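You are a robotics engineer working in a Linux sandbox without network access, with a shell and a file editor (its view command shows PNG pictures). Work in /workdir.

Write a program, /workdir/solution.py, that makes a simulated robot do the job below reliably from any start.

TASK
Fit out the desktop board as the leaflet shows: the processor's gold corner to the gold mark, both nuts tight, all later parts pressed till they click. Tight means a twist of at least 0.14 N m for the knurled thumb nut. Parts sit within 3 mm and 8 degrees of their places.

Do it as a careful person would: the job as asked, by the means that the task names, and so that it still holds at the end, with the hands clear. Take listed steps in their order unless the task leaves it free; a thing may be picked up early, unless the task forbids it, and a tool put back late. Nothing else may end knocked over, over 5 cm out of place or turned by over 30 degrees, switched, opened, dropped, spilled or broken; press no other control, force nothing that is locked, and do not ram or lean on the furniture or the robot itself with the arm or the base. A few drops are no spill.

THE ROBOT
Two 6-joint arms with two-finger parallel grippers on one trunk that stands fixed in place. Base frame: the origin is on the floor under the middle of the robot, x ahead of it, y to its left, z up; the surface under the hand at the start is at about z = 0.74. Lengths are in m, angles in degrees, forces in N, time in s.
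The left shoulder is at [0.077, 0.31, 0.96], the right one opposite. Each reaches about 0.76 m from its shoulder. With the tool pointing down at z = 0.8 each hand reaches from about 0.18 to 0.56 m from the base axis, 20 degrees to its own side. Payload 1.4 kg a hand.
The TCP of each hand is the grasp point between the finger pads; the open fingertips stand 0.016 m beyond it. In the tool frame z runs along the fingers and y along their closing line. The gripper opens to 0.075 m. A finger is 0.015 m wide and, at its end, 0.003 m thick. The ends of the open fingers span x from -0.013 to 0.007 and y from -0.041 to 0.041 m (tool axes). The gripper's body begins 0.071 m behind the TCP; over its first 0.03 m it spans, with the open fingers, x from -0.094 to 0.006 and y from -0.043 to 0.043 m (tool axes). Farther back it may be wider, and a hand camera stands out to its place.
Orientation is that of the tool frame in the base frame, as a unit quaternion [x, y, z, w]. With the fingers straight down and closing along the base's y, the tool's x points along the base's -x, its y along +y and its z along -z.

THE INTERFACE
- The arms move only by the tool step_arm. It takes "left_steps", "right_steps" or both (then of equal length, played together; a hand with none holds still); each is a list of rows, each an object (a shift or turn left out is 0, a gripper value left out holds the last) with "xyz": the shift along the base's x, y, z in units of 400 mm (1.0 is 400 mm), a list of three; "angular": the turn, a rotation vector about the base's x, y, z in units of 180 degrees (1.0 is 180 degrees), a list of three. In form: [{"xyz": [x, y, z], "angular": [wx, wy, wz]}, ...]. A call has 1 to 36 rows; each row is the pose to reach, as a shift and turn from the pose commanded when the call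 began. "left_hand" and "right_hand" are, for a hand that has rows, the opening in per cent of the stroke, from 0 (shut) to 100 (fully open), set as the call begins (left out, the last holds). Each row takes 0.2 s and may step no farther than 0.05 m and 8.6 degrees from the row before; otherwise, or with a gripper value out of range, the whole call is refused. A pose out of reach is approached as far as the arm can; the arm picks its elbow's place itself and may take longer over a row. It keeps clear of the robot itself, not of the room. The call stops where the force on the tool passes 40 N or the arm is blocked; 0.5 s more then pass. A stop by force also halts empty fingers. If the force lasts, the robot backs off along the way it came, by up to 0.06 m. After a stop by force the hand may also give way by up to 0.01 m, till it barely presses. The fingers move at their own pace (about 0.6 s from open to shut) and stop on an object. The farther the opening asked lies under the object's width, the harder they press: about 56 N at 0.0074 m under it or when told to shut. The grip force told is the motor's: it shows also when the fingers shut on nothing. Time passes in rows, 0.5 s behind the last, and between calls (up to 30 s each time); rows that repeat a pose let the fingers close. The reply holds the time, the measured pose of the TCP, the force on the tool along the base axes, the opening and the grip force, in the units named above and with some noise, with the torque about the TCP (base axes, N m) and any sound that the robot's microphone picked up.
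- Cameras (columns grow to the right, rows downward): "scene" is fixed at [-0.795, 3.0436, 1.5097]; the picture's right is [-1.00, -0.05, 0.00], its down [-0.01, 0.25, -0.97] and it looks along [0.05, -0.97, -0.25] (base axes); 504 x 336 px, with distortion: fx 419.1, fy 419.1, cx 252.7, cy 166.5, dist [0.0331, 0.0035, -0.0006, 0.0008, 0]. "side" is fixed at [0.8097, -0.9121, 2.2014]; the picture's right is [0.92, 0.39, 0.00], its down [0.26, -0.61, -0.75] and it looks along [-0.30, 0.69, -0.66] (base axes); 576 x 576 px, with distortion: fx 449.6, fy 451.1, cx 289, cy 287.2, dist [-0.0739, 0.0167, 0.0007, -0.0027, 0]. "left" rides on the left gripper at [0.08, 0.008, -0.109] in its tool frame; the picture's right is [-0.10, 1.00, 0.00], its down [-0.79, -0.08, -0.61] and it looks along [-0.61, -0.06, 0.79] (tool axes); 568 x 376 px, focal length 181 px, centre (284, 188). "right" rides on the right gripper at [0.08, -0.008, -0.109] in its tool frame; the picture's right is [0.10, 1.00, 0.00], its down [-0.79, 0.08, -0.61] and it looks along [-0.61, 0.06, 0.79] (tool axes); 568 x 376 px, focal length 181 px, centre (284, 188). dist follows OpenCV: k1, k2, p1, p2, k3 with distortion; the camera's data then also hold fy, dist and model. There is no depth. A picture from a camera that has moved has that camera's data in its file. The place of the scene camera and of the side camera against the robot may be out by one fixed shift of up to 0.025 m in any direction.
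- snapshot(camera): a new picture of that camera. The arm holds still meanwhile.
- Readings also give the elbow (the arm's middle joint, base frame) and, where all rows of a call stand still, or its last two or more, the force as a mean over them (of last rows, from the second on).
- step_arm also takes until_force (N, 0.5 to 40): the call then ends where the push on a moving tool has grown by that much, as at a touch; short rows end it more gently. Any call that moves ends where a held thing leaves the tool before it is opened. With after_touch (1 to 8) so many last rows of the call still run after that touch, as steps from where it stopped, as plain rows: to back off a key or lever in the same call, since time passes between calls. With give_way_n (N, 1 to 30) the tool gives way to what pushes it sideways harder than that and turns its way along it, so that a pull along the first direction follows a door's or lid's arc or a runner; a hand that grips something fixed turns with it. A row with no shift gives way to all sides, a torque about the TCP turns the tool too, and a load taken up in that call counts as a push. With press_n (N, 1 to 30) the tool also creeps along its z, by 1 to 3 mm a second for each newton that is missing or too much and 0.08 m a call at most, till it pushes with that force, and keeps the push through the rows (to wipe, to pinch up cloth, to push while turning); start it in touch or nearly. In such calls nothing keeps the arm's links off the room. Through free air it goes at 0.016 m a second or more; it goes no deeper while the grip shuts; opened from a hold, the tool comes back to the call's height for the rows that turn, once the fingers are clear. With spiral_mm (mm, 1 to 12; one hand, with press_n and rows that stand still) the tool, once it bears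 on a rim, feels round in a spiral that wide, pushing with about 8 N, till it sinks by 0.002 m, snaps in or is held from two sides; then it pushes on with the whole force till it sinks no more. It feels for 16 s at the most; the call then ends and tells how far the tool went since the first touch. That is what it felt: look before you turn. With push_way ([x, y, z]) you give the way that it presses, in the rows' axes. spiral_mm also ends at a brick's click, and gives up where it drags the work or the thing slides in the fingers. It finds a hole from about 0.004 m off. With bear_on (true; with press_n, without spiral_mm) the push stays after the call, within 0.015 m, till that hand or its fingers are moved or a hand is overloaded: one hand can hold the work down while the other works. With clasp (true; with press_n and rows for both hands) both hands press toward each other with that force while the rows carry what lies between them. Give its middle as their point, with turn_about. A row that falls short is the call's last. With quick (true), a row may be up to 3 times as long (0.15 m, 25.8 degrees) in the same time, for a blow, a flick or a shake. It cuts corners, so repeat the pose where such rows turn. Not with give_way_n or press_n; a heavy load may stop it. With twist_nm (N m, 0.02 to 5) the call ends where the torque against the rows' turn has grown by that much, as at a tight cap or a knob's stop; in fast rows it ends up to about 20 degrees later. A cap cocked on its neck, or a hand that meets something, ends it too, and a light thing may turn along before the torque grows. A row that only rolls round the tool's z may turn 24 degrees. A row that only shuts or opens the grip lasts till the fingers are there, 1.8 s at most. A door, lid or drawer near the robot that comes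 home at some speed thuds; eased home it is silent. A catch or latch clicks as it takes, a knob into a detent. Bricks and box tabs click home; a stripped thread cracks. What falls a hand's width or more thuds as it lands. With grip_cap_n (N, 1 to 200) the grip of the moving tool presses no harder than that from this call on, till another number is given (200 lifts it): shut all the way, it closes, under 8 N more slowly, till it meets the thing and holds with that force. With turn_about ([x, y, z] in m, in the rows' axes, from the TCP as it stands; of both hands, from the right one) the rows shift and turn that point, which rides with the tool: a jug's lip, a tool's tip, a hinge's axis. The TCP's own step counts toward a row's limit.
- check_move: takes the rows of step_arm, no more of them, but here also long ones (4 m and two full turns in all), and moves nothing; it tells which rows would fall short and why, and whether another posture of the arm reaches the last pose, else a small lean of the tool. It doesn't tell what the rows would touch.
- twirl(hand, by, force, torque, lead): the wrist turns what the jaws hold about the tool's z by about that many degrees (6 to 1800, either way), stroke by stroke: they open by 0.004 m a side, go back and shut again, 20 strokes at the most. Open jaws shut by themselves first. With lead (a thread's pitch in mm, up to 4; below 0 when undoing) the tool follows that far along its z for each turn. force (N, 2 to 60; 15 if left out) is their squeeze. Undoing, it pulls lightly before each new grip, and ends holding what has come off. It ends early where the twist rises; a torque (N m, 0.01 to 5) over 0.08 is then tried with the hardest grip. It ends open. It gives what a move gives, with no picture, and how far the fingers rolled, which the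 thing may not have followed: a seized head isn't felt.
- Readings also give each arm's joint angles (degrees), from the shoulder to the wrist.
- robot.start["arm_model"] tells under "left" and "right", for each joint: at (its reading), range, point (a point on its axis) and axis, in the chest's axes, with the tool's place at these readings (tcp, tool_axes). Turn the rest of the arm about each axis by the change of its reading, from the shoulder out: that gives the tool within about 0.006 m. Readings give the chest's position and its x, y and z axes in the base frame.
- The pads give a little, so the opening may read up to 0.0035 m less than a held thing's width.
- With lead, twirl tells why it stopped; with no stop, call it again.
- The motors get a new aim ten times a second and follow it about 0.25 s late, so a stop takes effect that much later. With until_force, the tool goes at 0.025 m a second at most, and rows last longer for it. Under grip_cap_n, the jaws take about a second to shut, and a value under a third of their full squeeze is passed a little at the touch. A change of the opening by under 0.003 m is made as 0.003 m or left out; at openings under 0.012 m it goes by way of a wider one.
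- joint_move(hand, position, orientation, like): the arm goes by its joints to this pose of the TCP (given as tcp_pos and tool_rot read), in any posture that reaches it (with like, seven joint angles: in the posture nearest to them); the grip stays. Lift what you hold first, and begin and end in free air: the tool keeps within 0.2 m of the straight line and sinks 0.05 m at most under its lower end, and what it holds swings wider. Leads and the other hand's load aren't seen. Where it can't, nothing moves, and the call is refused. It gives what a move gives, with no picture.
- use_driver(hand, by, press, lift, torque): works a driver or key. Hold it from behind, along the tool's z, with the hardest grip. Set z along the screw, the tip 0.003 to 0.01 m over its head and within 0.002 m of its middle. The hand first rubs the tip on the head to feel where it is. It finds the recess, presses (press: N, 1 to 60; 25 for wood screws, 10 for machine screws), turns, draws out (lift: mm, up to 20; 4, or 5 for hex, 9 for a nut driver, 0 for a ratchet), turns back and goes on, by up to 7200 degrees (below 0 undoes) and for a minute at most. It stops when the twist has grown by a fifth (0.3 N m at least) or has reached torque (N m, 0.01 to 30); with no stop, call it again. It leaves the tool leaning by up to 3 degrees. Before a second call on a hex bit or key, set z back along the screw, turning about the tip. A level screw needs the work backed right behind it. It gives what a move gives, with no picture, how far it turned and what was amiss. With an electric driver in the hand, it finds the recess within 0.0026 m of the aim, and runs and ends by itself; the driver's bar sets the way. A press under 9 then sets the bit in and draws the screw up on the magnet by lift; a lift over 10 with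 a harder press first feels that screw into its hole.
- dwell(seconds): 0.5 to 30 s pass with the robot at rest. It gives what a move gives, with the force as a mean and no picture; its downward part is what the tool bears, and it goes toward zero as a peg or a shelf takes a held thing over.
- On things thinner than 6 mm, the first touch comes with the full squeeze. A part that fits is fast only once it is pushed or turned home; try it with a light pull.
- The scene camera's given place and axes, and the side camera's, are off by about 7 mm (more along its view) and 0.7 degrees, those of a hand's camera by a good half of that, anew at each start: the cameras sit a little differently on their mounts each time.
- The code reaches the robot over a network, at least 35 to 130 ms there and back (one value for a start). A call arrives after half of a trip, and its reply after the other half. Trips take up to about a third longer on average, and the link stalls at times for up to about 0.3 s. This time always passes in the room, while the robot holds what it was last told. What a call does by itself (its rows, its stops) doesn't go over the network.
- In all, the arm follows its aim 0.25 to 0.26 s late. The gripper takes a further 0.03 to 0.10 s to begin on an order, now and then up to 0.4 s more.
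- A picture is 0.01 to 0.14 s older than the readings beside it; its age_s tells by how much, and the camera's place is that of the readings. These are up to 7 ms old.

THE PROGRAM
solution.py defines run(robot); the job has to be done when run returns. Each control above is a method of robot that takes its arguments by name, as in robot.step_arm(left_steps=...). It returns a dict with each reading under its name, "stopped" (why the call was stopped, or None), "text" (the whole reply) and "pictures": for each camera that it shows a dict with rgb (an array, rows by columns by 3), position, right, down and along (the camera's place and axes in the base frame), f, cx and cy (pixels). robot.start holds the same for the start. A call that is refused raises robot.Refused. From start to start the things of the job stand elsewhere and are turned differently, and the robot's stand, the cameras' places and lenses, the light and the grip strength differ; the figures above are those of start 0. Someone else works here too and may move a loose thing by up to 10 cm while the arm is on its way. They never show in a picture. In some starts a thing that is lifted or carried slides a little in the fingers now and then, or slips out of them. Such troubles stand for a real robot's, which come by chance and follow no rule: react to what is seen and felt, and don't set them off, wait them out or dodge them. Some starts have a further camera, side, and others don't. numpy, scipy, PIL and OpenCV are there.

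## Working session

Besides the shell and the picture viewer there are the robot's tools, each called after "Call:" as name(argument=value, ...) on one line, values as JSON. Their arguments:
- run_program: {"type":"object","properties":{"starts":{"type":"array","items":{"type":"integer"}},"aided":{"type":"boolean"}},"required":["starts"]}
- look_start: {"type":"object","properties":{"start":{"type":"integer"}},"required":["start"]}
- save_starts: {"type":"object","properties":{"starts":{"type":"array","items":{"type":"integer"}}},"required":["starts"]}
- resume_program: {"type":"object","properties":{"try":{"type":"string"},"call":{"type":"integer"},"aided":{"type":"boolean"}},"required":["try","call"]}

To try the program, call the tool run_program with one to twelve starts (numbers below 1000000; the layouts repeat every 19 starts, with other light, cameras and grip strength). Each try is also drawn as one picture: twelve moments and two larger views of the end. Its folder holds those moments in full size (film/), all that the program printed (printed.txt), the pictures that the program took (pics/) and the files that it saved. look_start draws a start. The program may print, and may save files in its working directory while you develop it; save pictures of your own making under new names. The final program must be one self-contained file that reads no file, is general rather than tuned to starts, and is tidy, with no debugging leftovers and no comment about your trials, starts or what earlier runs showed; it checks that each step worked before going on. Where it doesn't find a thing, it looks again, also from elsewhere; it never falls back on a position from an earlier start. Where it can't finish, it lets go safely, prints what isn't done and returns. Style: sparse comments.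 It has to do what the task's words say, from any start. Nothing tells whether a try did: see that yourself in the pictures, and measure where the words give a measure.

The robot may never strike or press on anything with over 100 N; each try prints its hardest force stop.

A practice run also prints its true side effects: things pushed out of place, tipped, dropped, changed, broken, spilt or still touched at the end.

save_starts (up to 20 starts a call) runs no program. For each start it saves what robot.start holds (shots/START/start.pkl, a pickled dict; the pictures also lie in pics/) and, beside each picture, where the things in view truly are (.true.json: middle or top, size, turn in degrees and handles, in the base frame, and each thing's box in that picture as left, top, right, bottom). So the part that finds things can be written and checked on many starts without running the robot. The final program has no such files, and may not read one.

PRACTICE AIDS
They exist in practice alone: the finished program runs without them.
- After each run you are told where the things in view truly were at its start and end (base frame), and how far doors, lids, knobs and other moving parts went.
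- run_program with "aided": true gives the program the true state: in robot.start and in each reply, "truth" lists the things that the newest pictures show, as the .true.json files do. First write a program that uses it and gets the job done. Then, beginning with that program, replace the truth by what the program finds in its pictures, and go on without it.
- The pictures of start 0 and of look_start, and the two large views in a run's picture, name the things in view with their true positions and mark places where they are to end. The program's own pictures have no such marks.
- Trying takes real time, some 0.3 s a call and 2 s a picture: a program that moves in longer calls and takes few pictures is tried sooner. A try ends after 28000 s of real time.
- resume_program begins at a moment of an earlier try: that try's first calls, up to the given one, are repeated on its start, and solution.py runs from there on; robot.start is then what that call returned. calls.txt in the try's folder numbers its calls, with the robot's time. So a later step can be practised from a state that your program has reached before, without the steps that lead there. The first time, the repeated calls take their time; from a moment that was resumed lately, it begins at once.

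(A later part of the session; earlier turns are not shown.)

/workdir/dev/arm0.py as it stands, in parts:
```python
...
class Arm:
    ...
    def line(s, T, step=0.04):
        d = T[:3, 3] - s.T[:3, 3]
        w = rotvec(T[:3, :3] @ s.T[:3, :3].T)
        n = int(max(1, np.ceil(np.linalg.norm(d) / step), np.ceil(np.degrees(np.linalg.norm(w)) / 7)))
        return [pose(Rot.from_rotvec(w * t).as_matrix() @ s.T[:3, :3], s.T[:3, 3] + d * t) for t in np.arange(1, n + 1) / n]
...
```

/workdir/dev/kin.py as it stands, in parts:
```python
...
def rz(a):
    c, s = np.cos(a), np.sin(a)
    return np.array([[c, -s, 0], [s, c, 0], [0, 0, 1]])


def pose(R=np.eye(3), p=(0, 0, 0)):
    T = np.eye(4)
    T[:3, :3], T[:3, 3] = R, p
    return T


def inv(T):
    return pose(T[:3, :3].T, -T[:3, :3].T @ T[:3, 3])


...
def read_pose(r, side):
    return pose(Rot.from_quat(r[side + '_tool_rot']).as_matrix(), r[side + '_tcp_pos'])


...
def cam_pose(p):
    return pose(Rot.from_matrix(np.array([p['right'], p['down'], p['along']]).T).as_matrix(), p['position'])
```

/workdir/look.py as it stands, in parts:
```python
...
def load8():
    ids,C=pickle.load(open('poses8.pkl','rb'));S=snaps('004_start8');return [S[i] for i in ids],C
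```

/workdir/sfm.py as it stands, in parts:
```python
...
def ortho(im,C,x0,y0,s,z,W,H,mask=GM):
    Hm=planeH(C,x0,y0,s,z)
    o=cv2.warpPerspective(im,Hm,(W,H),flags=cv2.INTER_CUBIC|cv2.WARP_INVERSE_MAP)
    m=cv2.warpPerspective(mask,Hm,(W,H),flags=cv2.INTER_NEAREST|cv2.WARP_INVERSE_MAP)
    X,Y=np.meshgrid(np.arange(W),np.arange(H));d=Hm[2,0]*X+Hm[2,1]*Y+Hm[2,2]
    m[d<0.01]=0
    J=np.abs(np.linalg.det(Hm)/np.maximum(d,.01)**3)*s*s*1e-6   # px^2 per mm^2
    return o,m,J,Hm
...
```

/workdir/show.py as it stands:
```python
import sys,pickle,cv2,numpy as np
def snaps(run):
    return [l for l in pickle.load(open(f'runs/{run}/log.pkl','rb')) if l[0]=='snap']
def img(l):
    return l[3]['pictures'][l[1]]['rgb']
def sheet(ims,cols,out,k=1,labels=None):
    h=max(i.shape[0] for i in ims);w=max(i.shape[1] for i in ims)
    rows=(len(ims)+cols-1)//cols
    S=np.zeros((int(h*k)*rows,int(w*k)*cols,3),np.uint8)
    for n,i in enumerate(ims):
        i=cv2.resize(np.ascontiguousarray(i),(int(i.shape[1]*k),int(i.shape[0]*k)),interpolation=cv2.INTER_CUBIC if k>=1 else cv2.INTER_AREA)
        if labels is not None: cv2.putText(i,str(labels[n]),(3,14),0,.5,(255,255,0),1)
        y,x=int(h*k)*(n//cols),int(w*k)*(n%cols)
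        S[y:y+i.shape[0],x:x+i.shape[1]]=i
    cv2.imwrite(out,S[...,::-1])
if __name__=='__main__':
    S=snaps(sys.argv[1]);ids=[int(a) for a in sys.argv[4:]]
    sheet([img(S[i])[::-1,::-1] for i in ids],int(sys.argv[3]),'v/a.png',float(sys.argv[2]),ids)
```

```bash
cd /workdir; python3 t8.py; cp v/a.png v/mosaic8.png
```

```text
[-0.012 -0.001  0.75 ] 365
[  0.001  -0.    750.358]
[(np.float64(749.5), 13), (np.float64(750.0), 218), (np.float64(750.5), 62), (np.float64(751.0), 18), (np.float64(751.5), 8), (np.float64(752.0), 5), (np.float64(753.0), 5), (np.float64(755.5), 4), (np.float64(756.0), 10), (np.float64(756.5), 5)]
[(np.float64(736.0), 14), (np.float64(736.5), 10), (np.float64(748.5), 5), (np.float64(749.5), 7), (np.float64(750.0), 46), (np.float64(750.5), 12), (np.float64(751.0), 7), (np.float64(751.5), 7), (np.float64(752.5), 4), (np.float64(753.0), 12)]
```

View /workdir/v/mosaic8.png

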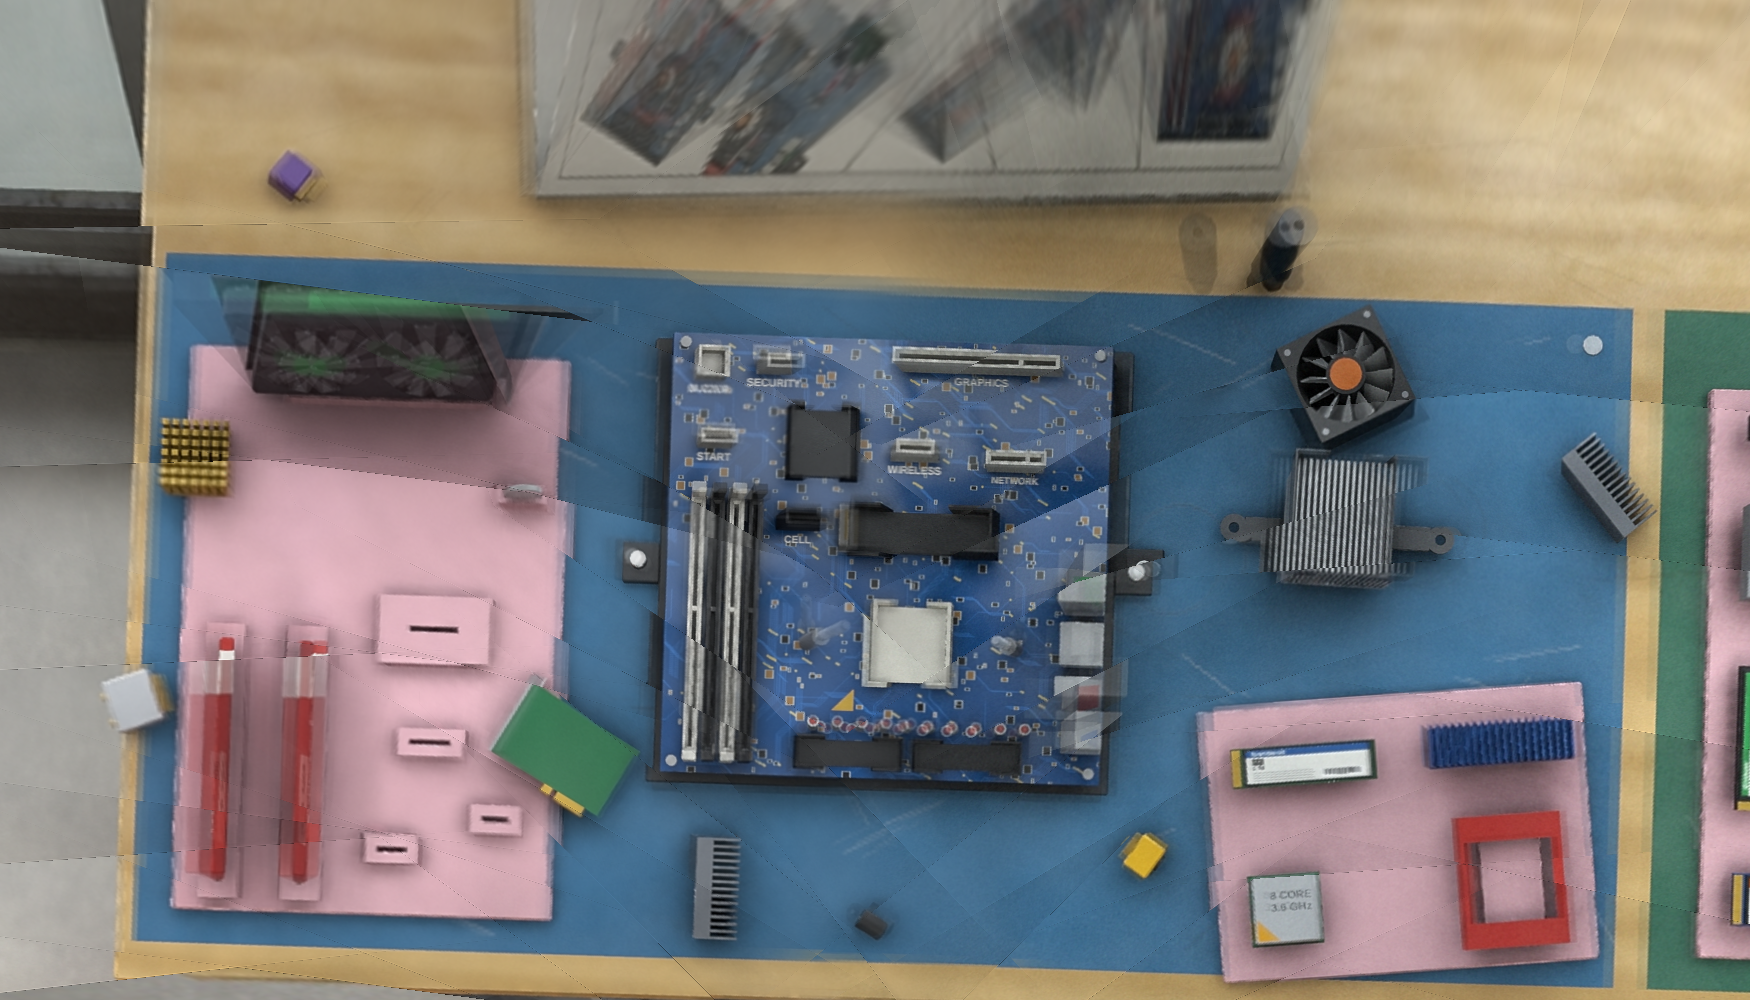

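```bash
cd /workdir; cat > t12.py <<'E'
from look import *
S,C=load8()
B=pose(rz(np.radians(-1.8)),(0.510,-0.043,0.75035))
C=np.array([inv(B)@c for c in C])
for i,c in enumerate(C):
    if abs(c[0,3])<.25 and abs(c[1,3])<.2: print(i,S[i][1],(c[:3,3]*1e3).round(),c[:3,2].round(2))
# multi-view ortho at height z with grid
def mos(z,x0,y0,s,W,H,pw=3):
    acc=np.zeros((H,W,3),np.float32);ws=np.zeros((H,W),np.float32)+1e-30
    X,Y=np.meshgrid(x0-np.arange(H)/s,y0-np.arange(W)/s,indexing='ij')
    for l,c in zip(S,C):
        o,m,J,_=ortho(img(l),c,x0,y0,s,z,W,H)
        cs=(c[2,3]-z)/np.sqrt((X-c[0,3])**2+(Y-c[1,3])**2+(c[2,3]-z)**2)
        w=(J*cs**8)**pw*(m>0);acc+=o*w[...,None];ws+=w
    return (255*(acc/ws[...,None]/255)**.7).astype(np.uint8)
o=mos(0.004,.14,.15,5000,1500,1400)
for k in range(-140,150,10):
    u=int((.15-k/1e3)*5000);v=int((.14-k/1e3)*5000)
    cv2.line(o,(u,0),(u,12),(255,255,0));cv2.line(o,(0,v),(12,v),(255,255,0))
    if k%20==0: cv2.putText(o,str(k),(u-10,26),0,.45,(255,255,0));cv2.putText(o,str(k),(14,v+4),0,.45,(255,255,0))
cv2.imwrite('v/a.png',o[...,::-1])
E
python3 t12.py
```

```text
10 right [  39. -185.  107.] [ 0.94  0.25 -0.25]
11 right [ -11. -193.  119.] [ 0.83  0.23 -0.51]
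12 right [ -59. -188.  157.] [ 0.63  0.21 -0.75]
13 right [-127. -188.  174.] [ 0.53  0.21 -0.82]
14 right [-205. -195.  177.] [ 0.52  0.25 -0.81]
15 right [-201. -126.  182.] [ 0.48  0.37 -0.79]
16 right [-123. -117.  185.] [ 0.51  0.32 -0.79]
17 right [ -68. -120.  169.] [ 0.67  0.34 -0.66]
18 right [ -11. -122.  136.] [ 0.84  0.37 -0.4 ]
19 right [  45. -121.   95.] [ 0.92  0.36 -0.13]
20 right [ 46. -58.  66.] [ 0.89  0.46 -0.02]
21 right [ -8. -67.  90.] [ 0.82  0.47 -0.32]
22 right [-65. -64. 129.] [ 0.69  0.46 -0.56]
23 right [-120.  -58.  161.] [ 0.49  0.4  -0.78]
24 right [-185.  -58.  173.] [ 0.4   0.41 -0.82]
40 left [-211.  173.  184.] [ 0.53 -0.36 -0.77]
41 left [-133.  162.  183.] [ 0.58 -0.32 -0.75]
42 left [-79. 165. 170.] [ 0.72 -0.33 -0.61]
43 left [-19. 164. 142.] [ 0.88 -0.35 -0.32]
44 left [ 35. 166. 102.] [ 0.94 -0.33 -0.07]
45 left [ 39. 100.  82.] [ 0.9  -0.43  0.08]
46 left [-23. 112.  88.] [ 0.85 -0.44 -0.28]
47 left [-80. 109. 128.] [ 0.73 -0.44 -0.52]
48 left [-131.  101.  158.] [ 0.55 -0.41 -0.73]
49 left [-200.  104.  167.] [ 0.45 -0.42 -0.79]
50 left [-194.   26.  182.] [ 0.46 -0.55 -0.7 ]
51 left [-143.   40.  152.] [ 0.6  -0.57 -0.56]
52 left [-85.  43. 136.] [ 0.74 -0.58 -0.34]
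53 left [-22.  43.  98.] [ 0.83 -0.56 -0.08]
```

View /workdir/v/a.png

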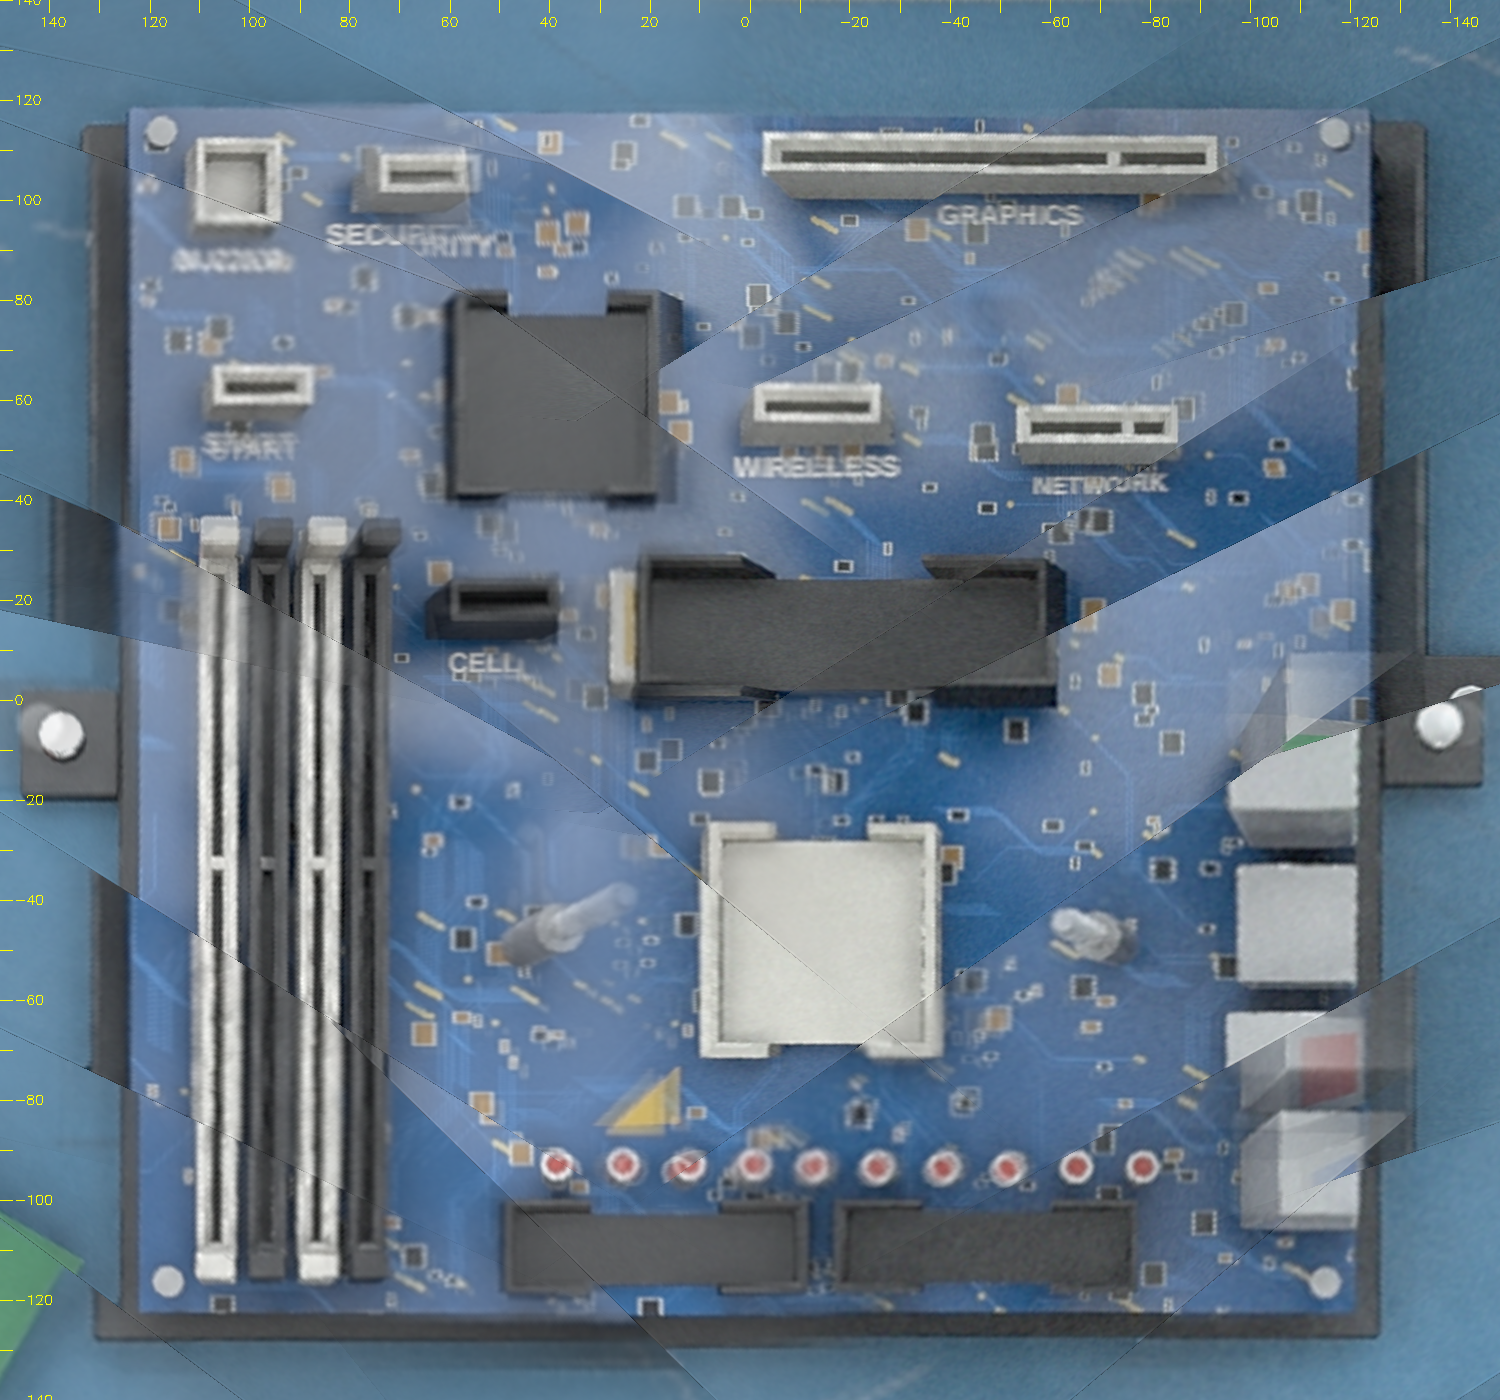

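```bash
cd /workdir
python3 - <<'E'
import pickle,numpy as np
from show import sheet
ims=[]
for s in range(0,19):
    p=pickle.load(open(f'shots/{s}/start.pkl','rb'))['pictures']
    ims.append(p['right']['rgb'][::-1,::-1])
sheet(ims,4,'v/a.png',.75,list(range(19)))
E
```

```text
(no output)
```

View /workdir/v/a.png

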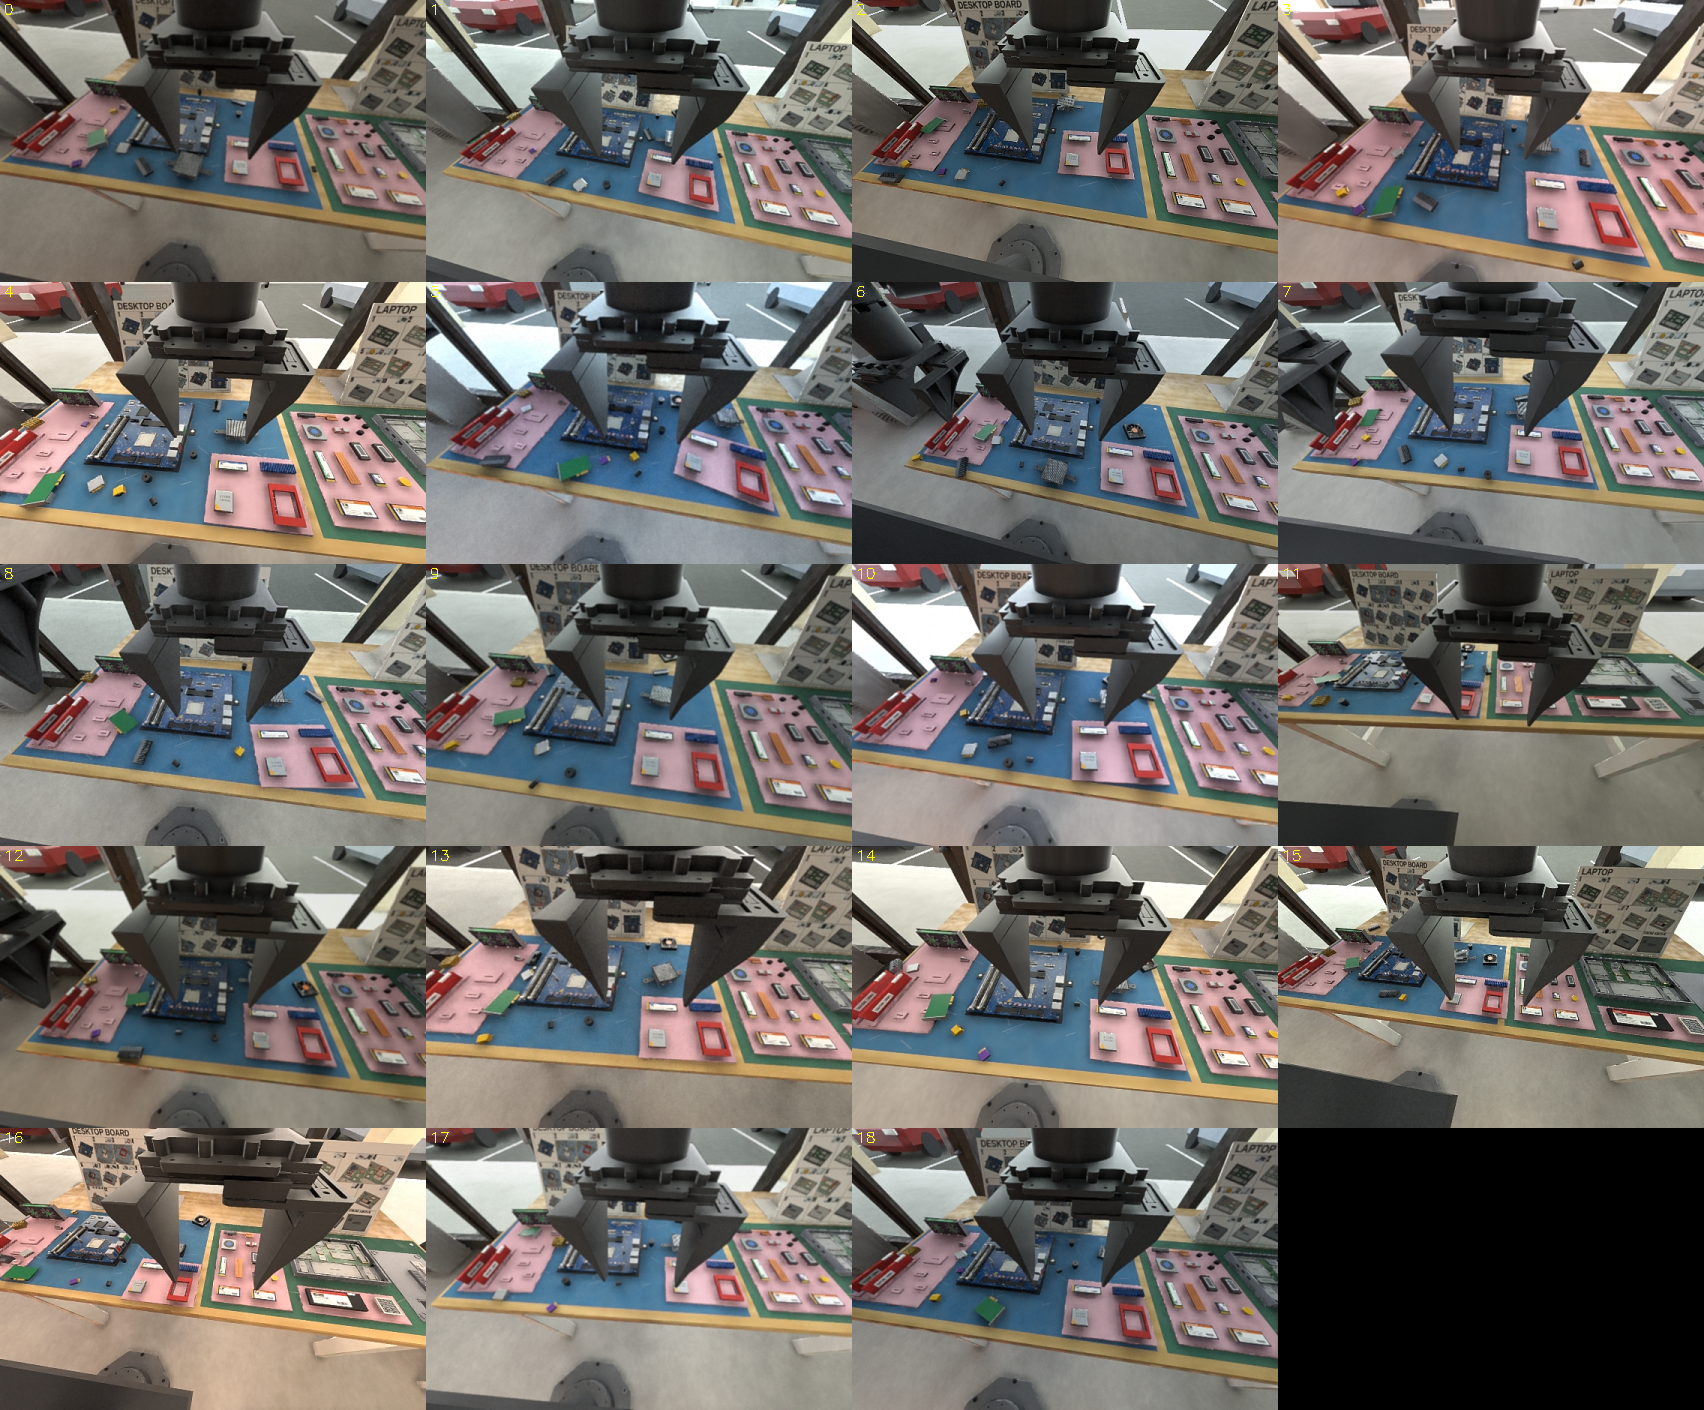

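```bash
cd /workdir; cat t7.py; python3 t7.py | tail -20; python3 - <<'E'
import pickle,numpy as np
for s in range(0,19):
    st=pickle.load(open(f'shots/{s}/start.pkl','rb'));p=st['pictures']
    print(s,[(round(p[k]['f'],1),p[k]['cx'],p[k]['cy'],p[k]['rgb'].shape[:2],p[k].get('dist')) for k in('left','right')], st['left_tcp_pos'],st['right_tcp_pos'])
print(st.keys(),p['left'].keys())
E
```

```text
from sfm import *
from scipy.optimize import least_squares
ids,C0,C,P,obs,e=pickle.load(open('sfm8.pkl','rb'))
S=snaps('004_start8');S=[S[i] for i in ids]
cnt=np.bincount(obs[0][e<.7])
MT={s:np.mean([inv(read_pose(l[3],s))@c for l,c in zip(S,C0) if l[1]==s],0) for s in SIDE}
for s in SIDE: MT[s][:3,:3]=Rot.from_matrix(MT[s][:3,:3]).as_matrix();print(MT[s][:3,3]*1e3,Rot.from_matrix(MT[s][:3,:3]).as_euler('ZXY',degrees=True),MT[s][:3,:3].round(5).tolist())
Q=[ik(l[1],c@inv(MT[l[1]])) for l,c in zip(S,C0)]
DQ=[np.degrees(ik(l[1],l[2])-q) for l,q in zip(S,Q)]
def grav(side,q):
    T,fr=fk(side,q,True)
    ms=[(1.4,(fr[1][0]+fr[2][0])/2),(1.,(fr[2][0]+fr[3][0])/2),(.45,fr[3][0]*.3+fr[4][0]*.7),(.4,(T@[-.044,0,-.15,1])[:3]),(.65,(T@[-.035,0,-.09,1])[:3])]
    return np.array([sum(a@np.cross(c-p,[0,0,-9.81*m]) for m,c in ms[max(0,j-1):]) for j,(p,a) in enumerate(fr)])
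G=[grav(l[1],q) for l,q in zip(S,Q)]
def tw(x): return pose(Rot.from_rotvec(x[3:]).as_matrix(),x[:3])
def res(x,mode,show=False):
    out=[]
    for l,c,q,dq,g,n in zip(S,C,Q,DQ,G,cnt):
        y=x[7:].reshape(2,-1)[int(l[1]=='left')]
        d=y[:6]+y[6:12]*g*('c' in mode)+y[18:24]*np.clip(dq*4,-1,1)*('b' in mode)+y[24:30]*dq*('d' in mode)+y[36:42]*np.clip(g*10,-1,1)*('g' in mode)+y[42:48]*(q-np.mean(Q,0))*('s' in mode)
        T=tw(y[30:36]*('B' in mode))@fk(l[1],q+d)@MT[l[1]]@tw(y[12:18])
        c=c.copy();c[:3,3]=(c[:3,3]-[.5,0,.74])*(1+x[6]);c=tw(x[:6])@c;c[:3,3]+=[.5,0,.74]
        out.append(np.r_[(c-T)[:3,3]*1e3,np.degrees(rotvec(c[:3,:3]@T[:3,:3].T))*4])
    if show: return np.array(out)
    return np.r_[np.ravel(out),x[:7]*5,x[7:]*10,x[7:].reshape(2,-1)[:,12:18].ravel()*50]

def fit(mode):
    x=np.zeros(103)
    for it in range(6):
        r=res(x,mode)
        if it<2: J=np.array([(res(x+1e-5*v,mode)-r)/1e-5 for v in np.eye(103)]).T
        w=np.ones(len(r))
        if it>1: w[:6*len(S)]=1/np.sqrt(1+(r[:6*len(S)]/.5)**2)
        x-=np.linalg.lstsq(J*w[:,None],r*w,rcond=None)[0]
    return x
if __name__=='__main__':
  for mode in['','c','cb','cd','cbg','cbgs','cbgB']:
    x=fit(mode);o=res(x,mode,True)
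    print(mode,np.median(np.abs(o),0)*1.48*[1,1,1,.25,.25,.25])
    if mode in('cb','cbg'):
        print(x[:7]);print(np.degrees(x[7:].reshape(2,8,6))[:,[0,1,2,3,6]])
        if mode=='cb': pickle.dump(x,open('kin8.pkl','wb'))
  [ 0.     0.062 -0.37   0.705  0.092  0.   ]
  [ 0.139  0.242 -0.532 -0.207  0.114 -0.117]
  [-0.16  -0.078 -0.026 -0.043  0.102  0.005]
  [ 0.     0.     0.     0.     0.     0.   ]]]
cd [0.455 0.471 0.412 0.06  0.066 0.061]
cbg [0.399 0.371 0.358 0.049 0.056 0.041]
[-0.006 -0.021  0.    -0.008  0.002 -0.016 -0.008]
[[[-1.585  0.184  0.793  1.023 -0.503  0.133]
  [ 0.     0.034 -0.282  0.735  0.043  0.011]
  [-0.162 -0.143 -0.429 -0.077 -0.027  0.013]
  [-0.162 -0.095 -0.006 -0.058  0.002 -0.06 ]
  [-0.     0.184  0.793  0.098  0.43   0.107]]

 [[-2.165  0.281  0.668 -2.757  0.237 -3.743]
  [-0.     0.049 -0.362  0.679  0.084  0.002]
  [ 0.142  0.227 -0.535 -0.213  0.114 -0.118]
  [-0.16  -0.079 -0.028 -0.048  0.083  0.005]
  [-0.     0.281  0.668  0.036  0.838  0.018]]]
cbgs [0.325 0.4   0.277 0.052 0.067 0.044]
cbgB [0.369 0.4   0.241 0.045 0.068 0.041]
0 [(181.0, 284.0, 188.0, (376, 568), None), (181.0, 284.0, 188.0, (376, 568), None)] [0.2643, 0.4536, 0.9926] [0.3126, -0.1174, 0.9727]
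1 [(181.0, 284.0, 188.0, (376, 568), None), (181.0, 284.0, 188.0, (376, 568), None)] [0.2888, 0.4166, 0.9978] [0.3051, -0.2496, 1.0145]
2 [(181.0, 284.0, 188.0, (376, 568), None), (181.0, 284.0, 188.0, (376, 568), None)] [0.2669, 0.0617, 1.0024] [0.3124, -0.2409, 0.9989]
3 [(181.0, 284.0, 188.0, (376, 568), None), (181.0, 284.0, 188.0, (376, 568), None)] [0.2618, 0.0716, 0.9945] [0.3422, -0.1973, 0.9717]
4 [(181.0, 284.0, 188.0, (376, 568), None), (181.0, 284.0, 188.0, (376, 568), None)] [0.3166, 0.1126, 0.9724] [0.3503, -0.2433, 0.9718]
5 [(181.0, 284.0, 188.0, (376, 568), None), (181.0, 284.0, 188.0, (376, 568), None)] [0.313, 0.1128, 0.9733] [0.3403, -0.1976, 0.9716]
6 [(181.0, 284.0, 188.0, (376, 568), None), (181.0, 284.0, 188.0, (376, 568), None)] [0.3171, 0.0974, 0.973] [0.2866, -0.1695, 1.0299]
7 [(181.0, 284.0, 188.0, (376, 568), None), (181.0, 284.0, 188.0, (376, 568), None)] [0.2695, -0.0258, 0.9748] [0.2735, -0.2843, 1.0081]
8 [(181.0, 284.0, 188.0, (376, 568), None), (181.0, 284.0, 188.0, (376, 568), None)] [0.3114, 0.1216, 0.9939] [0.3151, -0.1044, 0.9727]
9 [(181.0, 284.0, 188.0, (376, 568), None), (181.0, 284.0, 188.0, (376, 568), None)] [0.2946, 0.4054, 0.9714] [0.3557, -0.2584, 0.972]
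10 [(181.0, 284.0, 188.0, (376, 568), None), (181.0, 284.0, 188.0, (376, 568), None)] [0.2932, 0.4099, 1.006] [0.3043, -0.2512, 0.9717]
11 [(181.0, 284.0, 188.0, (376, 568), None), (181.0, 284.0, 188.0, (376, 568), None)] [0.2787, 0.4363, 0.9692] [0.2439, -0.4851, 0.9701]
12 [(181.0, 284.0, 188.0, (376, 568), None), (181.0, 284.0, 188.0, (376, 568), None)] [0.2987, 0.1437, 0.9725] [0.3063, -0.1291, 1.0082]
13 [(181.0, 284.0, 188.0, (376, 568), None), (181.0, 284.0, 188.0, (376, 568), None)] [0.2903, 0.4215, 0.9688] [0.3575, -0.2725, 0.9727]
14 [(181.0, 284.0, 188.0, (376, 568), None), (181.0, 284.0, 188.0, (376, 568), None)] [0.2879, 0.4263, 0.9696] [0.3405, -0.199, 0.9726]
15 [(181.0, 284.0, 188.0, (376, 568), None), (181.0, 284.0, 188.0, (376, 568), None)] [0.3221, 0.0956, 0.9729] [0.252, -0.4789, 1.0161]
16 [(181.0, 284.0, 188.0, (376, 568), None), (181.0, 284.0, 188.0, (376, 568), None)] [0.2572, 0.4688, 1.0191] [0.2694, -0.4552, 1.0156]
17 [(181.0, 284.0, 188.0, (376, 568), None), (181.0, 284.0, 188.0, (376, 568), None)] [0.3036, 0.3888, 0.9693] [0.2943, -0.2619, 0.9716]
18 [(181.0, 284.0, 188.0, (376, 568), None), (181.0, 284.0, 188.0, (376, 568), None)] [0.2903, 0.4207, 0.9707] [0.3477, -0.2869, 0.972]
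dict_keys(['stopped', 'text', 't', 'left_tcp_pos', 'left_tool_rot', 'left_ft_force', 'left_ft_torque', 'left_grip_width', 'left_finger_force', 'left_joint angles', 'left_elbow', 'right_tcp_pos', 'right_tool_rot', 'right_ft_force', 'right_ft_torque', 'right_grip_width', 'right_finger_force', 'right_joint angles', 'right_elbow', 'chest position', 'chest axes', 'pictures', 'arm_model']) dict_keys(['position', 'right', 'down', 'along', 'f', 'cx', 'cy', 'age_s', 'rgb'])
```

```bash
cd /workdir; python3 show.py 005_start8 1 3 0 1 2 3 4 5 6 7 8
```

```text
(no output)
```

View /workdir/v/a.png

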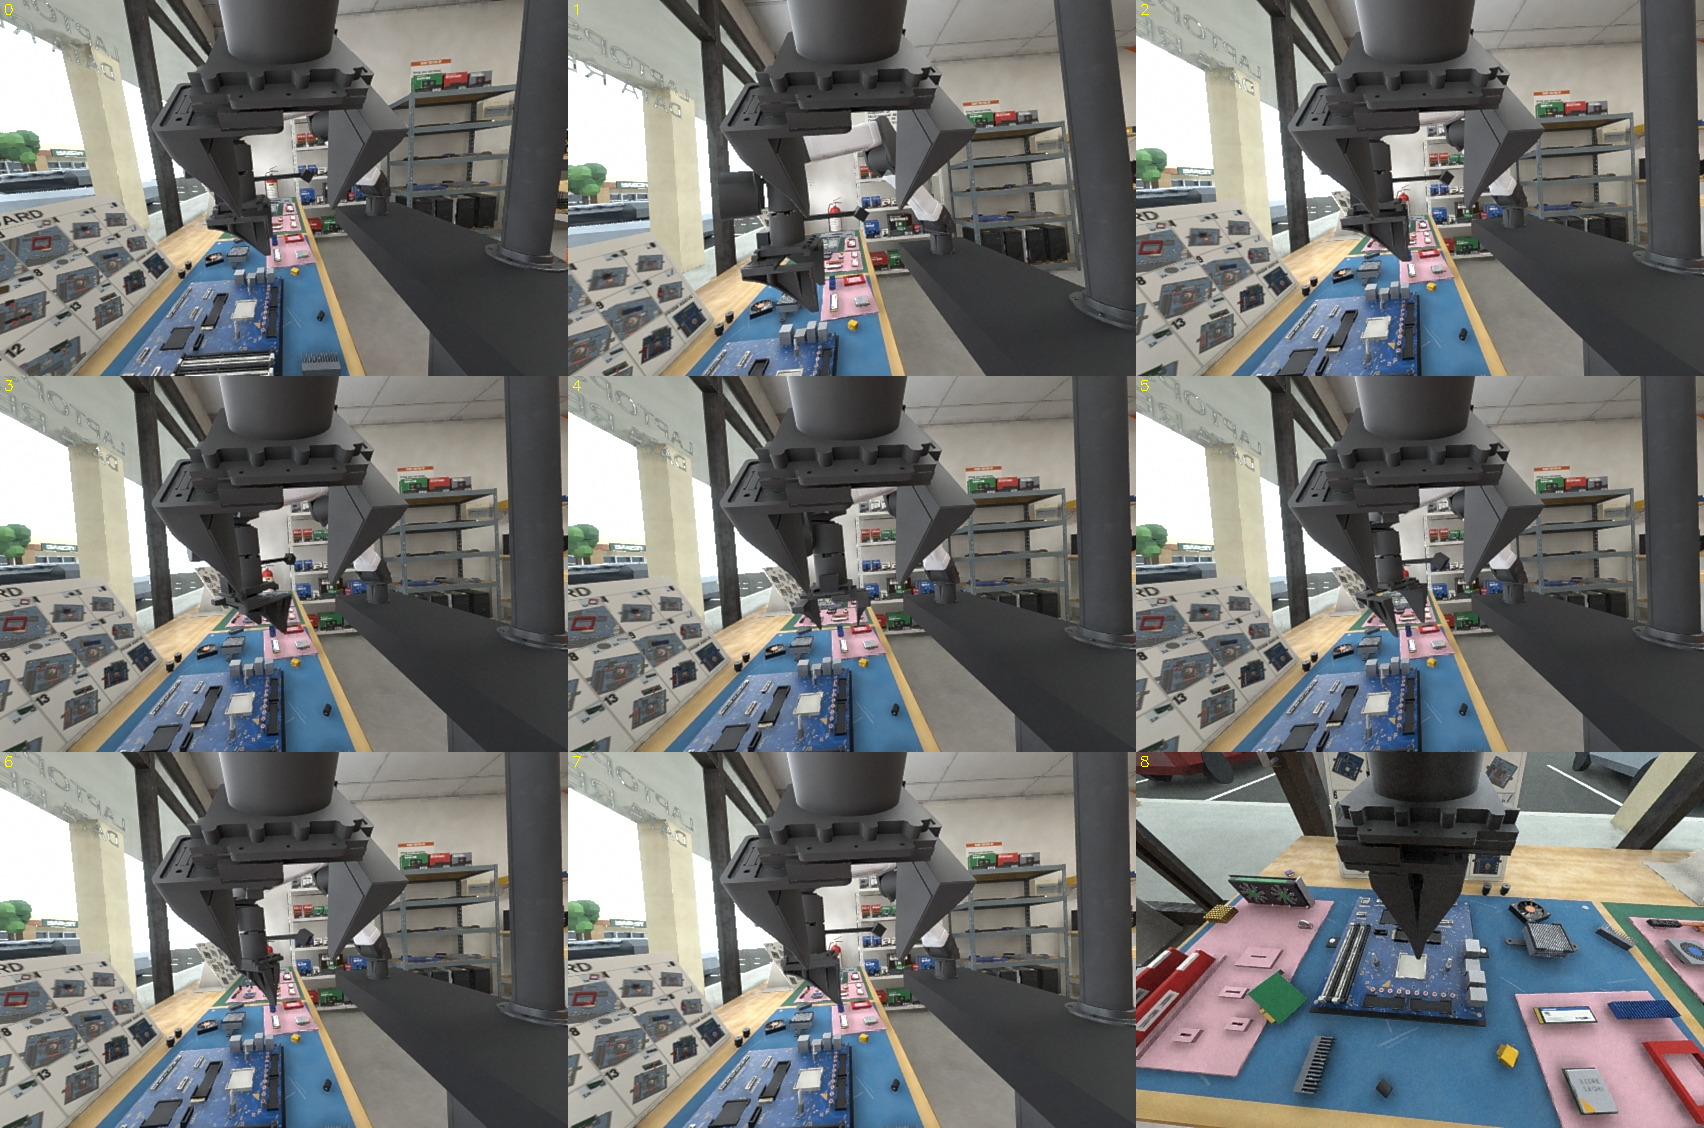

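```bash
cd /workdir; python3 - <<'E'
exec(open('dev/kin.py').read())
np.set_printoptions(precision=2,suppress=True)
from show import *
for s in (0,8,13,16,3):
    st=pickle.load(open(f'shots/{s}/start.pkl','rb'))
    M=inv(read_pose(st,'right'))@cam_pose(st['pictures']['right']);print(s,M[:3,3]*1e3,M[:3,2])
S=snaps('005_start8')
ims=[]
for i in (8,10,13):
    print(S[i][3]['right_grip_width'])
    im=img(S[i])[::-1,::-1][70:220,140:430];im=(255*(im/255)**.5).astype(np.uint8);ims.append(im)
im=img(S[1])[::-1,::-1][170:320,110:400];ims.append((255*(im/255)**.5).astype(np.uint8))
sheet(ims,2,'v/a.png',3)
E
```

```text
0 [  79.91   -7.36 -109.07] [-0.61  0.06  0.79]
8 [  80.69   -7.53 -108.76] [-0.61  0.06  0.79]
13 [  80.58   -8.13 -109.03] [-0.61  0.06  0.79]
16 [  80.68   -7.45 -108.6 ] [-0.61  0.06  0.79]
3 [  80.41   -7.56 -109.27] [-0.61  0.06  0.79]
0.0
0.0299
0.075
```

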